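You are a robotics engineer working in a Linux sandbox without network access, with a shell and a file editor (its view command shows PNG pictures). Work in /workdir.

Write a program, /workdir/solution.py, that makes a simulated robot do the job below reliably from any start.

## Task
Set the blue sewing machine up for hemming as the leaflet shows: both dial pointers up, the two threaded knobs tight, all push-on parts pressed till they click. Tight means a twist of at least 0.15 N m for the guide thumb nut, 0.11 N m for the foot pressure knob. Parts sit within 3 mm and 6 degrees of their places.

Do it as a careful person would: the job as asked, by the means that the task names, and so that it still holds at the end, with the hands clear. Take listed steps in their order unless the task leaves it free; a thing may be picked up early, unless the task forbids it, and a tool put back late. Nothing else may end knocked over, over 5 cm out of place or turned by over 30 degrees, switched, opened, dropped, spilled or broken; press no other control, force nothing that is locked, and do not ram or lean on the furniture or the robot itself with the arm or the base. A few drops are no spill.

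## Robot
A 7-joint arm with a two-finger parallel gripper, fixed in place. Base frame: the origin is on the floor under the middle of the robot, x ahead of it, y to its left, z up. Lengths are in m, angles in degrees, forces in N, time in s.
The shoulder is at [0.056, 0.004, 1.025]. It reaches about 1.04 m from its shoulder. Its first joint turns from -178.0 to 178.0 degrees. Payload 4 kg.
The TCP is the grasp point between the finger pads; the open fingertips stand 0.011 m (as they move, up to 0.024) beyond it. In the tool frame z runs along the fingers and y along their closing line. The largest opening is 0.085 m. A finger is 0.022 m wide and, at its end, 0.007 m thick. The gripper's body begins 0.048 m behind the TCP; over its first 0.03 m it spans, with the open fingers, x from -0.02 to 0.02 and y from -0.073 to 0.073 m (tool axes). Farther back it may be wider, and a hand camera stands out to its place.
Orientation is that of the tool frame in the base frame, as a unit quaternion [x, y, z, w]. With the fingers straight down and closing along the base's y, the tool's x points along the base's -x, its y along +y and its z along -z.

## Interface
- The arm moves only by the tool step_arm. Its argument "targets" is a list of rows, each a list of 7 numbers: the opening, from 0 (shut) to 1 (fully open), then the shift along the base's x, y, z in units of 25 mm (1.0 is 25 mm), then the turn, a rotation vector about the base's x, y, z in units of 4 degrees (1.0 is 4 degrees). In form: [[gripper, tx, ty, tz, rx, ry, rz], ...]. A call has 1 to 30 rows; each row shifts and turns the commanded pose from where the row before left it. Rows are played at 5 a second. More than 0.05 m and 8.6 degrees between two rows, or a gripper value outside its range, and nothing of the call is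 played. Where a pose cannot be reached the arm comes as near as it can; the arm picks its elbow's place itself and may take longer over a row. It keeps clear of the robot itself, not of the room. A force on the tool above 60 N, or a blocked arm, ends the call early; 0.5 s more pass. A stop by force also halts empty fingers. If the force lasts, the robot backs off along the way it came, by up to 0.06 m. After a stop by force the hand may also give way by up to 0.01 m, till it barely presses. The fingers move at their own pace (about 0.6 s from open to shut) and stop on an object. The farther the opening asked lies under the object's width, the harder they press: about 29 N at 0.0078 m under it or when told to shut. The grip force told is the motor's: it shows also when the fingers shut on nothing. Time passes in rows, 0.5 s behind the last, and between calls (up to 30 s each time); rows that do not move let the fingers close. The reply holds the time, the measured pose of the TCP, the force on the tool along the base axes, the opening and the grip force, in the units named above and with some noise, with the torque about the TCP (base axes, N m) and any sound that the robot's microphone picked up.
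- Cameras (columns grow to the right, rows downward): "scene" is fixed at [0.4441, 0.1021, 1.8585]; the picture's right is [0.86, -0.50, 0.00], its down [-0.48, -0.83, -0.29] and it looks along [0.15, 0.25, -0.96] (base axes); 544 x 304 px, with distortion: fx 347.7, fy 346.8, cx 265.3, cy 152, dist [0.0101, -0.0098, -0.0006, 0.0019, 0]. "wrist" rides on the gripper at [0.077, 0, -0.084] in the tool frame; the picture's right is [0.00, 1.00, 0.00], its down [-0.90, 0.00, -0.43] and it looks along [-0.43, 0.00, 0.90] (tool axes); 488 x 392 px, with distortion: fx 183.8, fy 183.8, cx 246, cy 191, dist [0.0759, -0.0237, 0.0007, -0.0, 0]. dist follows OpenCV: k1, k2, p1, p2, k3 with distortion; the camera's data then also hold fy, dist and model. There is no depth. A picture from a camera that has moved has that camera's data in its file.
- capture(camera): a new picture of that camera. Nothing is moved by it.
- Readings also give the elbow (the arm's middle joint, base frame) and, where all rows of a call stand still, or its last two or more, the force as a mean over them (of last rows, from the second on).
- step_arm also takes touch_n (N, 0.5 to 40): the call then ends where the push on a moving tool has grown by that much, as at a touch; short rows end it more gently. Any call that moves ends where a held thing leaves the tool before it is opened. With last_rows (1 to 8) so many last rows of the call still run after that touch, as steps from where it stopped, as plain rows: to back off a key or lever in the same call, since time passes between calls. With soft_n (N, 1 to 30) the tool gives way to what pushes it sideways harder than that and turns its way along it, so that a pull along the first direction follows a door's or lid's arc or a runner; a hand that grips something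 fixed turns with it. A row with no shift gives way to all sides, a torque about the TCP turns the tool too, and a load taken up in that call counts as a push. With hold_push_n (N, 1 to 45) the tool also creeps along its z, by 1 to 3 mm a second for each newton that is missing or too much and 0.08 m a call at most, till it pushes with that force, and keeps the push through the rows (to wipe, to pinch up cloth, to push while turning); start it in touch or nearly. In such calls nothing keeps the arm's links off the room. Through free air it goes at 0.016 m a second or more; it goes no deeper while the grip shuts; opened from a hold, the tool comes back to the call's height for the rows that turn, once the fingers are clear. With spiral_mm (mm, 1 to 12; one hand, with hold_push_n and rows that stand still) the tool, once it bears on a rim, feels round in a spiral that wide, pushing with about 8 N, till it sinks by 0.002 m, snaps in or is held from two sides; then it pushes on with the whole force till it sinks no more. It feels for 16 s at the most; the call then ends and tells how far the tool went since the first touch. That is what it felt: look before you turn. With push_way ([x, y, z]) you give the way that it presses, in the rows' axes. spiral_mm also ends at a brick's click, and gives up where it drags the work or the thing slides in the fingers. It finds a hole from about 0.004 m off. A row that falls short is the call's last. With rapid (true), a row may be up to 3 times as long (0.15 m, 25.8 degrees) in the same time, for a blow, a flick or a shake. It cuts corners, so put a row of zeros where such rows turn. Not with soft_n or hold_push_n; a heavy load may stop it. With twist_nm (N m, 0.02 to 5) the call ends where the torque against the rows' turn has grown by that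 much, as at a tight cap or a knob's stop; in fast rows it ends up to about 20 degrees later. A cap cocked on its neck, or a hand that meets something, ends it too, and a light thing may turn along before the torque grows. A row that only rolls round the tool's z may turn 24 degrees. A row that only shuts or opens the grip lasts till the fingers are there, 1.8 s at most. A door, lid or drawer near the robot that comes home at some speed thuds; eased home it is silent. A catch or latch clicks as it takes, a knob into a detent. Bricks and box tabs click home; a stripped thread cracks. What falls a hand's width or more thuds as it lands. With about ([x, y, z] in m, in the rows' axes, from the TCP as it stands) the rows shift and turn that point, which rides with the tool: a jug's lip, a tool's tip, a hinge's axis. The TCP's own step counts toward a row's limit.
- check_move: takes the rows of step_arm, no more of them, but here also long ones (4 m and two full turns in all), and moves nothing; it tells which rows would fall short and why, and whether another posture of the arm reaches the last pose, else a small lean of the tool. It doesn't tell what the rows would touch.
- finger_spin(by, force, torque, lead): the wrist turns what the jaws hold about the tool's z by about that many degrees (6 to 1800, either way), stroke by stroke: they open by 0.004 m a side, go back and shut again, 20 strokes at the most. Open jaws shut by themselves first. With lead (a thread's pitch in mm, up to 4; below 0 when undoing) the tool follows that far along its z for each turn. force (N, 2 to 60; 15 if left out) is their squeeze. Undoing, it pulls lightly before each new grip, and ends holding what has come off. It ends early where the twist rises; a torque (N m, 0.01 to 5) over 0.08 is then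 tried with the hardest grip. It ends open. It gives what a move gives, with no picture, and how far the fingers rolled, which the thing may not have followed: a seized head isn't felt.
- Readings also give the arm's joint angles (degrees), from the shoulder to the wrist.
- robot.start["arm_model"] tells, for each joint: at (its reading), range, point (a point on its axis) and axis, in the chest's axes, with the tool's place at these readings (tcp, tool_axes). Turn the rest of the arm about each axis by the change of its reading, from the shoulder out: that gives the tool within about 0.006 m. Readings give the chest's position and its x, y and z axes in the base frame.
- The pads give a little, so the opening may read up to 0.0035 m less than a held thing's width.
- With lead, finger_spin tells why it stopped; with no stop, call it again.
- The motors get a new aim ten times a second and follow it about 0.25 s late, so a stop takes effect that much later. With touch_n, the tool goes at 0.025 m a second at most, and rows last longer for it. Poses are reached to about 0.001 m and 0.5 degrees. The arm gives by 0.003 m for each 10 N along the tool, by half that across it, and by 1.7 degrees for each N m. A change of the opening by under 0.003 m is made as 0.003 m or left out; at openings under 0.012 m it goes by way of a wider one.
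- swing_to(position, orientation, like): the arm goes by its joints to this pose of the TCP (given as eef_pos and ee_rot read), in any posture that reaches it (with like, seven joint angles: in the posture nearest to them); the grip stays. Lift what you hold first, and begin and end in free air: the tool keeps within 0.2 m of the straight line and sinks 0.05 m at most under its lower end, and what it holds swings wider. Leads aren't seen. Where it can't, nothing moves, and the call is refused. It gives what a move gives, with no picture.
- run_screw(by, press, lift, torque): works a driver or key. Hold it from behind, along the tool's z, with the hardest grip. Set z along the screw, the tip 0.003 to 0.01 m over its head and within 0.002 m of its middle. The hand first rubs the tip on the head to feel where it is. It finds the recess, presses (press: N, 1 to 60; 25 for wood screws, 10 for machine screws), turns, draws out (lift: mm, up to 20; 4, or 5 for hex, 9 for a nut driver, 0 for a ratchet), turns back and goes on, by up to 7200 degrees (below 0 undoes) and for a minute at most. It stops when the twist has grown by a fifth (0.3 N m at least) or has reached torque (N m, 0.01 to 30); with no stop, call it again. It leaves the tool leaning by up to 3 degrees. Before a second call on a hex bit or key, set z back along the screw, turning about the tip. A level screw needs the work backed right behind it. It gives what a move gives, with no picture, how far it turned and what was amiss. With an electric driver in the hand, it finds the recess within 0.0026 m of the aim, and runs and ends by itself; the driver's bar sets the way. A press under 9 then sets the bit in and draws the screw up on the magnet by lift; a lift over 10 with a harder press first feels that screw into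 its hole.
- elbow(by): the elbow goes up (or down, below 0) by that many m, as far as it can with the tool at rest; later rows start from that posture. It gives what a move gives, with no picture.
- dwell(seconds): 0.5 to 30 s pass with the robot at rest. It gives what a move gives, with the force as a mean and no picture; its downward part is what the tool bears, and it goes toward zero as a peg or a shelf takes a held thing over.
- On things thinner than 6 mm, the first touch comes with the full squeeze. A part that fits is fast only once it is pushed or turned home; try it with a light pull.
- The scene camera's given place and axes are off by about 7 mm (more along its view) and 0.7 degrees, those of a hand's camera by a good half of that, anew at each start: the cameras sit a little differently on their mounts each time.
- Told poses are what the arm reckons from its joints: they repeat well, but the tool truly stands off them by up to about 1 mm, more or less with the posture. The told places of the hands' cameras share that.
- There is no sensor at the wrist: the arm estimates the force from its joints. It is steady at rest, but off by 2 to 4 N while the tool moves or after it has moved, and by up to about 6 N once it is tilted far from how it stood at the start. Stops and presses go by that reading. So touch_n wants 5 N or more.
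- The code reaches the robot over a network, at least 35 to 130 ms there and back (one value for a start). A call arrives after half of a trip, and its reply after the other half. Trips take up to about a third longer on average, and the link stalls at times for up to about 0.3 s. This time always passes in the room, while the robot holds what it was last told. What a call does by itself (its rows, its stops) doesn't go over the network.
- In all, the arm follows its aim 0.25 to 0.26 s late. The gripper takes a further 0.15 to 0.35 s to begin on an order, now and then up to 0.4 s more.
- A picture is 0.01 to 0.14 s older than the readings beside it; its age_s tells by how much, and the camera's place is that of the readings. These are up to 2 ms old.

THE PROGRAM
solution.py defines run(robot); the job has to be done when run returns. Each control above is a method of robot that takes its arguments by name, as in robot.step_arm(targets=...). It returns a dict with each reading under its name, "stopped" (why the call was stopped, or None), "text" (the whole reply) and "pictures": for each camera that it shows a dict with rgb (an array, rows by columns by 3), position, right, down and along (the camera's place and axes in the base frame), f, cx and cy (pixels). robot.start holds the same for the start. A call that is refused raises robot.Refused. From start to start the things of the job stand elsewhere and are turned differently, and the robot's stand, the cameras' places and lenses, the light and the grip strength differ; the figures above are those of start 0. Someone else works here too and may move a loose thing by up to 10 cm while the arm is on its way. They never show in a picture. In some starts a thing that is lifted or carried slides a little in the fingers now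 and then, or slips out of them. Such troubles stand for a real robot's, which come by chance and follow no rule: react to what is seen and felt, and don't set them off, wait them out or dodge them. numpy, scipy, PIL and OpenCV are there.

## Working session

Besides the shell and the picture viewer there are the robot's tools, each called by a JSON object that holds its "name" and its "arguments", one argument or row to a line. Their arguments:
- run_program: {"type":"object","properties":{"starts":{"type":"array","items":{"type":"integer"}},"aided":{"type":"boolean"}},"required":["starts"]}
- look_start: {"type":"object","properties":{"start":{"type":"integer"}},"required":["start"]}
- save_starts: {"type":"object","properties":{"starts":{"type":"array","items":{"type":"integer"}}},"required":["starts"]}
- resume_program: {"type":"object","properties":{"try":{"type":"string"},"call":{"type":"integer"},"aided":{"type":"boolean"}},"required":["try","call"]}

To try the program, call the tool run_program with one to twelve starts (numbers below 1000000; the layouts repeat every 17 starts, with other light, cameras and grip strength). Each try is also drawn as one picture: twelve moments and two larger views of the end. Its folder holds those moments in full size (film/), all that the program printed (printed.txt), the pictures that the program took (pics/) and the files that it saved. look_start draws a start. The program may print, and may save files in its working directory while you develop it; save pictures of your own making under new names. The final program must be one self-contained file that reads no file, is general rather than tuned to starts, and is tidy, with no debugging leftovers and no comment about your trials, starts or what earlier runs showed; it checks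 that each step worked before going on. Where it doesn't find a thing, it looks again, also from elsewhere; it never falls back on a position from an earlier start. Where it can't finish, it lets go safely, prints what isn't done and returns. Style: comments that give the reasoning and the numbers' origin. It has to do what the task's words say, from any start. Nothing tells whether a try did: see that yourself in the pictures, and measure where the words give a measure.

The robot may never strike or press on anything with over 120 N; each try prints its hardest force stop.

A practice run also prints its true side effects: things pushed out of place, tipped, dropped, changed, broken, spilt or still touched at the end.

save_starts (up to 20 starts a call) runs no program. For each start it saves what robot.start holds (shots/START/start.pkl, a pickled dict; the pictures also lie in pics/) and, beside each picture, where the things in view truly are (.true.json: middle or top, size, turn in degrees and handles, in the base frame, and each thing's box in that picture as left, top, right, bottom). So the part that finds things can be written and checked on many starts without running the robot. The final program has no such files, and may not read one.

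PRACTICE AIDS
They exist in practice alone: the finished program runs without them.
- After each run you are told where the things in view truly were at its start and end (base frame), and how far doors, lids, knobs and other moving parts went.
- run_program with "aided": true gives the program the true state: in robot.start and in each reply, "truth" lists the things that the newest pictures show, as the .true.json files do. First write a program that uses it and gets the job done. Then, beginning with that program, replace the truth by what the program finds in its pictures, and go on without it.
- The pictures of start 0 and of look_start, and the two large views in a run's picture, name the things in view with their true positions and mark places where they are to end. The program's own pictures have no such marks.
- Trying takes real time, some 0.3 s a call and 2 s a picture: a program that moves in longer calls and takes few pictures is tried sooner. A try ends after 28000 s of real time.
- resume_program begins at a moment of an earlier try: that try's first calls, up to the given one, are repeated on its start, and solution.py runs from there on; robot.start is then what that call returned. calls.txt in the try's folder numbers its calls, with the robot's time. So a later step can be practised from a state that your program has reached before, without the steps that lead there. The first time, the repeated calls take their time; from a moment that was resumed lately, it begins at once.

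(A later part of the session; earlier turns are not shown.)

```bash
cd /workdir && wc -l src/*.py && cat dev/build.sh && cat dev/tail.py
```

```text
  261 src/a_geometry.py
   43 src/b_model.py
  249 src/c_motion.py
  196 src/d_vision.py
  239 src/e_parts.py
   72 src/f_sight.py
  142 src/f_tfinder.py
  100 src/g_plan.py
  173 src/h_lookout.py
  264 src/i_handler.py
  203 src/j_job.py
 1942 total
#!/bin/bash
# build.sh [dev tail]: concatenates src/*.py (+ a dev tail) into solution.py
cd /workdir; cat src/*.py "$@" > solution.py

import pickle,re,traceback
np.set_printoptions(suppress=True,linewidth=200,legacy="1.25")
PUSH=(BARE_BOBBIN,FELT,SPOOL); TWIST=True; SKIP=True
class Tap:
    def __init__(s,robot,dev): s.r=robot; s.last=None; s.start=robot.start; s.Refused=robot.Refused; s.dev=dev
    def __getattr__(s,c):
        def f(**a):
            d=s.dev
            try: R=getattr(s.r,c)(**a)
            except s.Refused as e: d.note('REFUSED',c,str(e)[:60]); raise
            if c=='capture': s.last=R; return R
            t=[l for l in R['text'].split('\n') if not re.match(r'(time_s|eef_pos|ee_rot|wrist_force|torque|finger_gap|finger_force|joint angles|elbow|joints allow a turn about the tool.s z of|chest \w+|mean force):',l)]
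            T=shift(R['eef_pos']); T[:3,:3]=Rotation.from_quat(R['ee_rot']).as_matrix()
            d.calls.append(dict(c=c,opt={k:v for k,v in a.items() if k not in('targets','like','position','orientation')},rows=a.get('targets'),pos=a.get('position'),n=len(a.get('targets',[])),t=R['time_s'],tool=T,F=R['wrist_force'],T=R['torque'],gap=R['finger_gap'],ff=R['finger_force'],text=' '.join(t),stack='/'.join(d.stack),part=d.part and d.part.name,q=np.array(R['joint angles'])))
            return R
        return f
class Dev(Job):
    def __init__(s,robot):
        super().__init__(Tap(robot,s)); s.log=[]; s.calls=[]; s.stack=['s']; s.part=None; s.lines=[]
    def note(s,*a): s.lines.append(f"{s.reading['time_s']:.0f} "+' '.join(map(str,a)))
    def snap(s):
        v=super().snap(); r=s.robot.last
        s.log.append(dict(tag='/'.join(s.stack),part=s.part and s.part.name,pic=r['pictures']['wrist'],reading={k:v for k,v in s.reading.items() if k!='pictures'},truth=r.get('truth'),places={p.name:T for p,T in s.places.items()},held=s.held and s.held.name,grasp=s.held and s.carry.grasp,fitted=[p.name for p in s.fitted]))
        return v
    def fit(s,p):
        s.part=p
        try: super().fit(p)
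        except Trouble as t:
            s.note('TROUBLE',p.name,t)
            if SKIP and 'not found' in str(t): print('SKIP',p.name); return
            raise
        if p.clicks: s.stack.append('check'); s.snap(); s.stack.pop()
    def see_through(s,p):
        r=super().see_through(p)
        if not r: print('FAILED',p.name); s.get_clear()
        return r or SKIP
    def let_go(s,pose):
        if s.held in PUSH and 'insert' in s.stack:
            s.bear(Z,16); s.bear(Z,26,3); s.bear(Z,1,4)
            if s.clicked: print('CLICK',s.held.name)
        super().let_go(pose)
    def after_stroke(s):
        if TWIST and s.stack.count('wind') and s.winds>1: s.rest(3)
    def screw(s,p): s.winds=0; super().screw(p)
    def wind(s,*a): s.winds+=1; super().wind(*a)
    def report(s,p,*v): s.note('HEIGHT',p.name,(np.array(v)*1e3).round(1))
def wrap_(name):
    f=getattr(Dev,name)
    def g(s,*a,**k):
        s.stack.append(name)
        try: return f(s,*a,**k)
        finally: s.stack.pop()
    setattr(Dev,name,g)
for n_ in ('pick','bring','insert','press','screw','wind','check_seat','search','put_down','drag_cover','make_way','travel','get_clear'): wrap_(n_)
def run(robot):
    d=Dev(robot)
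    try: d.run()
    except Exception as e: print(d.part and d.part.name,traceback.format_exc()[-500:])
    finally: pickle.dump(dict(log=d.log,calls=d.calls,lines=d.lines,machine=d.machine,mount=d.mount,table=d.table,start={k:v for k,v in robot.start.items() if k!='pictures'}),open('log.pkl','wb'))
```

```bash
cd /workdir && cat src/a_geometry.py src/b_model.py src/c_motion.py
```

```text
"""Set the blue sewing machine up for hemming, in the order of its leaflet.

The machine is found in the scene picture and measured with the wrist camera,
whose seat on the hand is calibrated on the way. Each part is then looked at
from close by, gripped, measured again in the fingers, fitted and checked.

Lengths are in m and angles in degrees; poses are 4 x 4 matrices in the base
frame. The sizes of the machine, the parts and the hand were measured in
calibrated pictures.
"""
from dataclasses import dataclass, field, replace

import cv2
import numpy as np
from scipy.optimize import linear_sum_assignment
from scipy.sparse.csgraph import dijkstra
from scipy.spatial.transform import Rotation

X, Y, Z = np.eye(3)
TABLE = 0.74  # height of the table top, level with the foot of the arm


class Trouble(Exception):
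    """A step did not work; it may be tried again."""


# ----------------------------------------------------------------- geometry

def unit(v):
    v = np.asarray(v, float)
    return v / np.maximum(np.linalg.norm(v, axis=-1, keepdims=True), 1e-12)


def shift(offset):
    offset = np.asarray(offset, float)
    pose = np.tile(np.eye(4), offset.shape[:-1] + (1, 1))
    pose[..., :3, 3] = offset
    return pose


def turn(axis, degrees):
    """Rotation about an axis; an array of angles gives an array of poses."""
    angle = np.radians(degrees)[..., None, None]
    skew = np.zeros((4, 4))
    skew[:3, :3] = np.cross(np.eye(3), unit(axis))
    return np.eye(4) + np.sin(angle) * skew + (1 - np.cos(angle)) * (skew @ skew)


def nudge(change):
    """The pose for a shift and a rotation vector (radians), six numbers."""
    pose = shift(change[:3])
    pose[:3, :3] = Rotation.from_rotvec(change[3:6]).as_matrix()
    return pose


def apply(pose, points):
    points = np.asarray(points, float)
    moved = points @ np.swapaxes(pose[..., :3, :3], -1, -2)
    return moved + (pose[..., None, :3, 3] if pose.ndim > 2 and points.ndim > 1
                    else pose[..., :3, 3])


def inverse(pose):
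    return np.linalg.inv(pose)


def flat_pose(x, y, z, yaw=0.0):
    return shift([x, y, z]) @ turn(Z, yaw)


def heading(vector):
    return np.degrees(np.arctan2(vector[..., 1], vector[..., 0]))


def wrap(degrees):
    return (degrees + 180) % 360 - 180


def angle_between(a, b):
    return np.degrees(np.arccos(np.clip(np.sum(unit(a) * unit(b), -1), -1, 1)))


def pointing_down(azimuth, lean):
    """The hand pointing down with its camera towards `azimuth`. It leans about
    the closing line, its back towards the camera's side if `lean` is above 0."""
    return turn(Z, azimuth) @ turn(Y, lean) @ turn(X, 180.0)


@dataclass
class Solid:
    """A box; `rounding` of its edges along z makes it a cylinder."""
    frame: np.ndarray
    half: np.ndarray
    rounding: float = 0.0

    def distance(self, points):
        beyond = np.abs((points - self.frame[:3, 3]) @ self.frame[:3, :3]) - self.half
        x, y, z = beyond[..., 0] + self.rounding, beyond[..., 1] + self.rounding, beyond[..., 2]
        side = (np.hypot(np.maximum(x, 0), np.maximum(y, 0))
                + np.minimum(np.maximum(x, y), 0) - self.rounding)
        return (np.hypot(np.maximum(side, 0), np.maximum(z, 0))
                + np.minimum(np.maximum(side, z), 0))

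    def placed(self, pose):
        return Solid(pose @ self.frame, self.half, self.rounding)

    def points(self, step=0.012):
        """A grid of points that fills the solid out to its surface."""
        ticks = [np.linspace(-h, h, int(np.ceil(2 * h / step)) + 1) for h in self.half]
        grid = np.stack(np.meshgrid(*ticks), -1).reshape(-1, 3)
        if self.rounding:
            radius = np.maximum(np.hypot(grid[:, 0], grid[:, 1]), self.rounding)
            grid[:, :2] *= (self.rounding / radius)[:, None]
        return apply(self.frame, grid)


def box(x, y, z):
    """A box from its (low, high) limits along each axis."""
    limits = np.sort(np.array([x, y, z], float))
    return Solid(shift(limits.mean(1)), (limits[:, 1] - limits[:, 0]) / 2)


def cylinder(radius, z, x=0.0, y=0.0):
    return Solid(shift([x, y, np.mean(z)]), np.array([radius, radius, (z[1] - z[0]) / 2]), radius)


def distance_to(solids, points):
    """Signed distance of each point from the nearest solid, up to 0.1 m."""
    nearest = np.full(points.shape[:-1], 0.1)
    cloud = points.reshape(-1, 3)
    middle = (cloud.max(0) + cloud.min(0)) / 2
    spread = np.linalg.norm(cloud.max(0) - middle)
    for solid in solids:
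        if solid.distance(middle) < spread + 0.1:
            nearest = np.minimum(nearest, solid.distance(points))
    return nearest


# ------------------------------------------------------------- hand and arm

OPEN = 0.085
FINGER_HALF = 0.011
CAMERA = shift([0.077, 0, -0.084]) @ turn(Y, -25.5) @ turn(Z, 90.0)


def fingertip(gap):
    """How far the fingertips stand beyond the TCP. They ride on 57 mm links,
    which gives the stated 11 mm when open and 24 mm when shut."""
    swing = np.arcsin(gap / 2 / 0.0571 - 0.096)
    return 0.011 + 0.0571 * (np.cos(swing) - 0.7627)


def fingers(gap):
    tip, inner = fingertip(gap), gap / 2
    return [box(x, (side * inner, side * (inner + thick)), z)
            for side in (-1, 1)
            for x, thick, z in (((-FINGER_HALF, FINGER_HALF), 0.007, (tip - 0.01, tip)),
                                ((-FINGER_HALF, FINGER_HALF), 0.012, (tip - 0.042, tip - 0.01)))]


def hand_body(gap):
    """The finger links, the gripper's body and the camera with its bracket."""
    tip, inner = fingertip(gap), gap / 2
    elbow = 0.061 + 0.012 * gap / OPEN
    knuckle = inner + 0.028
    links = [box((-0.018, 0.018), (side * min(inner, 0.02 if k else 1), side * out), z)
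             for side in (-1, 1)
             for k, (out, z) in enumerate((
                 (knuckle, (tip - 0.058, tip - 0.042)),
                 ((knuckle + elbow) / 2 + 0.004, (tip - 0.076, tip - 0.058)),
                 (elbow, (tip - 0.102, tip - 0.076))))]
    return links + [box((-0.02, 0.02), (-0.025, 0.025), (-0.1, -0.048)),
                    cylinder(0.038, (-0.17, -0.098)),
                    box((-0.056, -0.036), (-0.014, 0.014), (-0.12, -0.083)),
                    box((0.05, 0.097), (-0.014, 0.014), (-0.118, -0.083)),
                    box((0.036, 0.077), (-0.046, 0.046), (-0.172, -0.135))]


def cloud(solids, step=0.012):
    return np.vstack([solid.points(step) for solid in solids])


class Kinematics:
    """The arm from robot.start["arm_model"]: shoulder and wrist are nearly ball joints."""

    SWIVELS = np.arange(-60.0, 61.0, 10.0)

    def __init__(self, start):
        model, chest = start["arm_model"], np.array(start["chest position"])
        self.at, self.range = np.array(model["at"]), np.array(model["range"])
        self.points, self.axes = np.array(model["point"]) + chest, unit(model["axis"])
        self.tool = shift(np.array(model["tcp"]) + chest)
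        self.tool[:3, :3] = Rotation.from_matrix(np.array(model["tool_axes"]).T).as_matrix()
        self.shoulder = np.array([*self.points[0, :2], self.points[1, 2]])
        chain = [self.points[1], self.points[3], self.points[5], self.tool[:3, 3]]
        self.upper, self.fore, self.hand = np.linalg.norm(np.diff(chain, axis=0), axis=1)

    def forward(self, q):
        """Tool poses, joint points and joint axes for postures (n x 7)."""
        pose = np.tile(np.eye(4), (len(q), 1, 1))
        points, axes = [], []
        for joint, (point, axis) in enumerate(zip(self.points, self.axes)):
            points.append(apply(pose, point))
            axes.append(pose[:, :3, :3] @ axis)
            pose = pose @ shift(point) @ turn(axis, q[:, joint] - self.at[joint]) @ shift(-point)
        return pose @ self.tool, np.stack(points, 1), np.stack(axes, 1)

    def refine(self, q, targets, rounds=8):
        """Postures near q that come as close to the target poses as the joints allow."""
        for _ in range(rounds):
            tool, points, axes = self.forward(q)
            spin = Rotation.from_matrix(targets[:, :3, :3] @ np.swapaxes(tool[:, :3, :3], 1, 2))
            error = np.hstack([targets[:, :3, 3] - tool[:, :3, 3], 0.3 * spin.as_rotvec()])
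            rates = np.concatenate([np.cross(axes, tool[:, None, :3, 3] - points), 0.3 * axes], 2)
            normal = np.swapaxes(rates, 1, 2) @ rates + 2e-4 * np.eye(6)
            change = np.degrees(rates @ np.linalg.solve(normal, error[..., None]))[..., 0]
            change /= np.maximum(1, np.abs(change).max(1, keepdims=True) / 15)
            q = np.clip(q + change, self.range[:, 0] + 2, self.range[:, 1] - 2)
        return q

    def postures(self, targets):
        """Elbow-up postures for poses (n x 4 x 4) with their costs, in closed form:
        one for each swivel of the elbow and each side to which the wrist can bend."""
        span = targets[:, :3, 3] - self.hand * targets[:, :3, 2] - self.shoulder
        reach, along = np.linalg.norm(span, axis=1)[:, None], unit(span)
        bend = (reach ** 2 - self.upper ** 2 - self.fore ** 2) / (2 * self.upper * self.fore)
        rise = (reach ** 2 + self.upper ** 2 - self.fore ** 2) / (2 * self.upper * reach)
        rise = np.arccos(np.clip(rise, -1, 1))[..., None]
        side = unit(np.cross(Z, along))
        swivel = np.radians(self.SWIVELS)[None, :, None]
        out = np.cos(swivel) * np.cross(along, side)[:, None] + np.sin(swivel) * side[:, None]
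        upper = np.cos(rise) * along[:, None] + np.sin(rise) * out
        q1, q2 = heading(upper), angle_between(upper, Z)
        frame = turn(Z, q1) @ turn(Y, q2)
        q3 = -heading(np.einsum("nsi,nsij->nsj", span[:, None] - self.upper * upper,
                                frame[..., :3, :3]))
        q4 = np.degrees(np.arccos(np.clip(bend, -1, 1))) + 0 * q3
        frame = frame @ turn(Z, -q3) @ turn(Y, q4)
        wrist = np.swapaxes(frame[..., :3, :3], -1, -2) @ (targets @ turn(Z, 180.0))[:, None, :3, :3]
        q5, q6 = -heading(wrist[..., :, 2]), angle_between(wrist[..., :, 2], Z)
        q7 = wrap(heading(wrist[..., 2, :]) + 180)
        q = np.concatenate([np.stack([q1, q2, q3, q4, q5, q6, q7], -1),
                            np.stack([q1, q2, q3, q4, wrap(q5 + 180), -q6, wrap(q7 + 180)], -1)], 1)
        # Near the stretched elbow and the straight wrist small moves need big joint turns.
        margin = np.minimum(q - self.range[:, 0], self.range[:, 1] - q)
        margin[..., 3] = np.minimum(margin[..., 3], q[..., 3] - 12)
        margin[..., 5] = np.minimum(margin[..., 5], np.abs(q[..., 5]) - 5)
        cost = ((np.maximum(0, 1 - margin / 20) ** 2).sum(-1) * 2
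                + (np.tile(self.SWIVELS, 2) / 50) ** 2 + (q[..., 5] < 0))
        # The scene camera's pole stands behind the shoulder.
        usable = (margin.min(-1) > 4) & (np.abs(q[..., 0]) < 125) & (np.abs(q[..., 2]) < 100)
        return q, np.where(usable, cost, np.inf)

    def link_clearance(self, solids, q):
        """Room between the solids and the arm's links, which taper at the wrist."""
        points = self.forward(q)[1]
        share = np.linspace(0, 1, 7)[None, :, None]
        spine = np.concatenate([points[:, a, None] * (1 - share) + points[:, b, None] * share
                                for a, b in ((2, 3), (3, 5), (5, 6))], 1)
        radius = np.r_[np.full(14, 0.058), 0.058, 0.052, 0.046, np.full(4, 0.04)]
        return (distance_to(solids, spine) - radius).min(1)


# -------------------------------------------------------------- the machine
# Its frame: on the table under the middle of the black patch on top,
# x towards the handwheel, y towards the leaflet.

BED, TOP = 0.055, 0.205
FRONT, RIGHT = -0.0432, 0.108  # the faces of the column
WELL, WELL_RIM = (-0.1425, -0.0785), 0.051
STUD, GUIDE_PIN = (-0.0705, -0.081), (-0.0435, -0.081)
KNOB_STUD = (-0.1425, -0.0027)
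COVER_HOLES = (-0.092, -0.045, 0.023, 0.088)
DIAL_X, UPPER_SHAFT, LOWER_SHAFT = 0.0755, 0.1655, 0.098

MACHINE = [
    box((-0.189, 0.113), (-0.123, 0.044), (0, WELL_RIM)),  # the bed, and its rim round the recess
    box((-0.189, -0.166), (-0.123, 0.044), (0, BED)),
    box((-0.119, 0.113), (-0.123, 0.044), (0, BED)),
    box((-0.166, -0.119), (-0.123, -0.1063), (0, BED)),
    box((-0.166, -0.119), (-0.0507, 0.044), (0, BED)),
    box((-0.21, 0.134), (-0.05, -0.025), (0, 0.008)),  # the lugs that bolt it down
    box((-0.169, -0.113), (FRONT, 0.034), (0.085, TOP)),  # head
    box((-0.153, -0.132), (-0.034, 0.005), (BED, 0.085)),  # presser foot
    box((-0.113, 0.042), (-0.034, 0.034), (0.135, TOP)),  # arm
    box((0.042, RIGHT), (FRONT, 0.037), (BED, TOP)),  # column
]
FITTINGS = [
    box((-0.021, -0.003), (0.034, 0.048), (0.166, 0.274)),  # thread hook
    box((RIGHT, 0.131), (-0.009, 0.001), (UPPER_SHAFT - 0.005, UPPER_SHAFT + 0.005)),
    cylinder(0.004, (BED, 0.071), *STUD),
    cylinder(0.004, (TOP, 0.216), *KNOB_STUD),
    *(cylinder(0.006, (TOP, top), x) for x, top in zip(COVER_HOLES, (0.217, 0.225, 0.217, 0.231))),
    *(box((DIAL_X - 0.004, DIAL_X + 0.004), (-0.058, FRONT), (z - 0.004, z + 0.004))
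      for z in (UPPER_SHAFT, LOWER_SHAFT)),
]
# The leaflet, its stand and the wall, with 5 mm of play in where they stand.
FURNITURE = [
    box((-0.339, 0.135), (0.214, 0.5), (0.152, 0.171)),
    box((-0.326, -0.3), (0.22, 0.5), (0, 0.155)),
    box((0.096, 0.122), (0.22, 0.5), (0, 0.155)),
    box((-0.32, 0.114), (0, 0.335), (-0.03, 0.008)).placed(shift([0, 0.251, 0.17]) @ turn(X, 54.0)),
    box((-1.0, 1.0), (0.45, 0.8), (0, 1.2)),
]


# ------------------------------------------------------------------- motion

ROOMY = 0.022  # swing_to strays from the joints' straight line, so it needs this much room


def high_posture(bearing, roll):
    """The hand high over the table's near edge, where it can swing and turn freely."""
    return np.array([bearing, 12, 0, 72, 0, 85, roll])


class Motion:
    """Moves the arm among known solids and keeps its latest readings."""

    def __init__(self, robot):
        self.robot = robot
        self.reading = robot.start
        self.arm = Kinematics(robot.start)
        self.opening = OPEN  # the opening that is asked for
        self.load = []  # solids of the held part, in the tool frame
        self.heard = ""

    @property
    def tool(self):
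        pose = shift(self.reading["eef_pos"])
        pose[:3, :3] = Rotation.from_quat(self.reading["ee_rot"]).as_matrix()
        return pose

    @property
    def joints(self):
        return np.array(self.reading["joint angles"])

    @property
    def gap(self):
        return self.reading["finger_gap"]

    @property
    def force(self):
        return np.array(self.reading["wrist_force"])

    def call(self, control, **arguments):
        self.reading = getattr(self.robot, control)(**arguments)
        self.heard += self.reading["text"]
        return self.reading["stopped"]

    def play(self, rows, **options):
        """Play rows of (shift in m, rotation vector in degrees); tells why they stopped."""
        targets = [[self.opening / OPEN, *map(float, row[:3] / 0.025), *map(float, row[3:] / 4)]
                   for row in rows]
        for first in range(0, len(targets), 30):
            stopped = self.call("step_arm", targets=targets[first:first + 30], **options)
            if stopped:
                return stopped
        return None

    def rest(self, rows=1, **options):
        return self.play(np.zeros((rows, 6)), **options)

    def grip(self, opening):
        opening = float(np.clip(opening, 0, OPEN))
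        if opening != self.opening:
            self.opening = opening
            self.rest()

    def follow(self, poses, begin=None, **options):
        """Go through the poses, one a row. Rows count from the commanded pose, which has to be
        given as `begin` where a load has pushed the tool off it."""
        poses = np.array([self.tool if begin is None else begin, *poses])
        spins = Rotation.from_matrix(poses[1:, :3, :3] @ np.swapaxes(poses[:-1, :3, :3], 1, 2))
        rows = np.hstack([np.diff(poses[:, :3, 3], axis=0), spins.as_rotvec(degrees=True)])
        return self.play(rows, **options)

    def straight(self, target, stride=0.02, **options):
        """Go to a pose in a straight line, `stride` m a row."""
        tool = self.tool
        spin = Rotation.from_matrix(target[:3, :3] @ tool[:3, :3].T).as_rotvec(degrees=True)
        way = np.r_[target[:3, 3] - tool[:3, 3], spin]
        count = int(max(np.linalg.norm(way[:3]) / stride, np.linalg.norm(spin) / 8)) + 1
        return self.play(np.tile(way / count, (count, 1)), **options)

    def reach(self, target, stride=0.02, within=0.0004):
        """A straight move through free air that has to arrive."""
        for _ in range(2):
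            if self.miss(target) > within and self.straight(target, stride):
                raise Trouble("the hand met something on its way")
        if self.miss(target) > within + 0.003:
            raise Trouble("the hand fell short of its pose")

    def miss(self, target):
        """How far the tool is from a pose; a turn counts by its arc at 0.06 m."""
        error = inverse(target) @ self.tool
        return max(np.linalg.norm(error[:3, 3]), 0.06 * Rotation.from_matrix(error[:3, :3]).magnitude())

    def clearance(self, solids, q, points):
        tools = self.arm.forward(q)[0]
        return np.minimum(distance_to(solids, apply(tools, points)).min(1),
                          self.arm.link_clearance(solids, q))

    def rate(self, solids, ways):
        """The best posture and its cost for each way (n x k poses, joined by straight moves)."""
        q, cost = self.arm.postures(ways.reshape(-1, 4, 4))
        q, cost = q.reshape(*ways.shape[:2], -1, 7), cost.reshape(*ways.shape[:2], -1).max(1)
        cost[np.ptp(q, axis=1).max(-1) > 100] = np.inf  # a joint would pass through its end
        for _ in range(4):
            best = cost.argmin(1)
            chosen = q[np.arange(len(q)), :, best]
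            room = self.arm.link_clearance(solids, chosen.reshape(-1, 7)).reshape(len(q), -1).min(1)
            costs = np.where(room > 0.006, cost.min(1), np.inf)
            cost[room <= 0.006, best[room <= 0.006]] = np.inf
        return chosen[:, 0], costs

    def straight_ways_out(self, solids, q, points):
        """Chains of postures that lead up, and back along the hand, while the arm reaches."""
        tool = self.arm.forward(q[None])[0][0]
        for way, count in ((Z, 7), (unit(Z - 2 * tool[:3, 2]), 4)):
            chain = [q]
            for step in range(1, count + 1):
                chain.append(self.arm.refine(chain[-1][None], (shift(0.05 * step * way) @ tool)[None])[0])
            yield [posture for posture in chain[1:] if posture[3] > 12]

    def winding_ways_out(self, solids, q, points):
        """Chains of small joint moves, each the best of many for height and room."""
        chance = np.random.default_rng(0)
        for liking in (1.5, 4.0):
            chain, room = [q], self.clearance(solids, q[None], points)[0]
            while len(chain) < 30 and self.arm.forward(chain[-1][None])[0][0, 2, 3] < TABLE + 0.36:
                moves = chance.normal(size=(60, 7)) * [0.6, 1, 1, 2, 2, 2, 4] * np.clip(room / 0.007, 1, 3)
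                tries = np.clip(chain[-1] + moves, self.arm.range[:, 0] + 5, self.arm.range[:, 1] - 5)
                tries[:, 3] = np.maximum(tries[:, 3], 14)
                rooms = self.clearance(solids, tries, points)
                worth = self.arm.forward(tries)[0][:, 2, 3] + liking * np.minimum(rooms, 0.03)
                for best in np.argsort(-worth)[:10]:
                    between = np.linspace(chain[-1], tries[best], 5)[1:]
                    if self.clearance(solids, between, points).min() > min(room - 0.0005, 0.005):
                        chain, room = chain + [tries[best]], rooms[best]
                        break
                else:
                    break
            yield chain[1:]

    def route(self, solids, begin, goal, points):
        """Legs (posture, posture, roomy) that lead from one posture to another by joint moves
        on which the tool's points stay clear, or None. Narrow places are left in short steps."""
        chains = []
        for ways_out in (self.straight_ways_out, self.winding_ways_out):
            chains += [(end, chain) for end, q in enumerate((begin, goal))
                       for chain in ways_out(solids, q, points)]
            legs = self.shortest(solids, [begin, goal], chains, points)
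            if legs:
                return legs
        return None

    def shortest(self, solids, nodes, chains, points):
        """The shortest free way between two postures, over the chains and the high postures."""
        tools, steps = self.arm.forward(np.array(nodes))[0], set()
        for last, chain in chains:
            for posture in chain:
                steps |= {(last, len(nodes)), (len(nodes), last)}
                last, nodes = len(nodes), nodes + [posture]
        nodes = np.vstack(nodes + [high_posture(heading(tool[:3, 3] - self.arm.shoulder), end[6])
                                   for tool in tools for end in nodes[:2]])
        length = np.linalg.norm((nodes[:, None] - nodes) * [1, 1, 1, 1, 0.6, 0.6, 0.4], axis=2) + 15
        room = self.clearance(solids, nodes, points)
        price = length + 150 * (np.minimum.outer(room, room) < ROOMY)
        # A quick look a third of the way from either end rules most legs out.
        thirds = ((2 * nodes[:, None] + nodes) / 3).reshape(-1, 7)
        blocked = self.clearance(solids, thirds, points[::len(points) // 25]).reshape(price.shape) < 0.01
        price[blocked | blocked.T] = np.inf
        for leg in steps:
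            price[leg] = length[leg] - 10
        roomy = {}
        while True:
            total, before = dijkstra(price, indices=0, return_predecessors=True)
            if not np.isfinite(total[1]):
                return None
            path = [1]
            while path[0]:
                path.insert(0, before[path[0]])
            legs = list(zip(path, path[1:]))
            unchecked = [leg for leg in legs if leg not in roomy]
            if not unchecked:
                return [(nodes[a], nodes[b], roomy[a, b]) for a, b in legs]
            a, b = unchecked[0]
            q = np.linspace(nodes[a], nodes[b], int(length[a, b] / 2.5) + 3)
            rooms = self.clearance(solids, q[::3], points[::5])
            if rooms.min() > 0.01 or (a, b) in steps:
                rooms = self.clearance(solids, q, points)
            roomy[a, b] = rooms.min() >= ROOMY and (a, b) not in steps
            if (a, b) in steps:
                needed = min(0.002, room[a] - 0.002 if a < 2 else 1, room[b] - 0.002 if b < 2 else 1)
            else:
                needed = 0.01
                price[a, b] = length[a, b] + (0 if roomy[a, b] else 150)
            if rooms.min() < needed:
                price[a, b] = price[b, a] = np.inf

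    def travel(self, solids, target, posture):
        """Go to a pose in the given posture. False, with nothing moved, if there is no way."""
        goal = self.arm.refine(posture[None], target[None])[0]
        points = cloud(fingers(self.gap) + hand_body(self.gap) + self.load, 0.014)
        legs, pending = self.route(solids, self.joints, goal, points), []
        if legs is None:
            return False
        for a, b, roomy in legs:
            for begin, end in self.swings(a, b):
                if roomy:
                    self.glide(pending)
                    pending = []
                if not (roomy and self.swing(end)):
                    pending.append((begin, end))
        self.glide(pending)
        self.reach(target)
        return True

    def swings(self, a, b):
        """Split a joint move until each piece is within what swing_to accepts."""
        share = np.linspace(0, 1, 9)[:, None]
        track = self.arm.forward(a + share * (b - a))[0][:, :3, 3]
        bulge = np.linalg.norm(track - track[0] - share * (track[-1] - track[0]), axis=1).max()
        if bulge < 0.12 and track[:, 2].min() > track[[0, -1], 2].min() - 0.03:
            return [(a, b)]
        return self.swings(a, (a + b) / 2) + self.swings((a + b) / 2, b)

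    def swing(self, q):
        """Go to a posture by the joints; False if the robot's own planner declines."""
        pose = self.arm.forward(q[None])[0][0]
        try:
            stopped = self.call("swing_to", position=pose[:3, 3].tolist(), like=q.tolist(),
                                orientation=Rotation.from_matrix(pose[:3, :3]).as_quat().tolist())
        except self.robot.Refused:
            return False
        if stopped:
            raise Trouble("the arm met something on its way")
        return True

    def glide(self, moves):
        """Lead the tool, row by row, along the way that these joint moves would take it."""
        poses = []
        for a, b in moves:
            fine = self.arm.forward(np.linspace(a, b, 21))[0]
            steps = np.linalg.norm(np.diff(fine[:, :3, 3], axis=0), axis=1) / 0.026
            spins = Rotation.from_matrix(fine[1:, :3, :3] @ np.swapaxes(fine[:-1, :3, :3], 1, 2))
            count = int(20 * max(steps.max(), np.degrees(spins.magnitude().max()) / 7)) + 1
            if not poses:
                self.reach(fine[0], within=0.004)
            poses.extend(self.arm.forward(np.linspace(a, b, count + 1)[1:])[0])
        if poses and self.follow(poses):
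            raise Trouble("the hand met something on its way")
```

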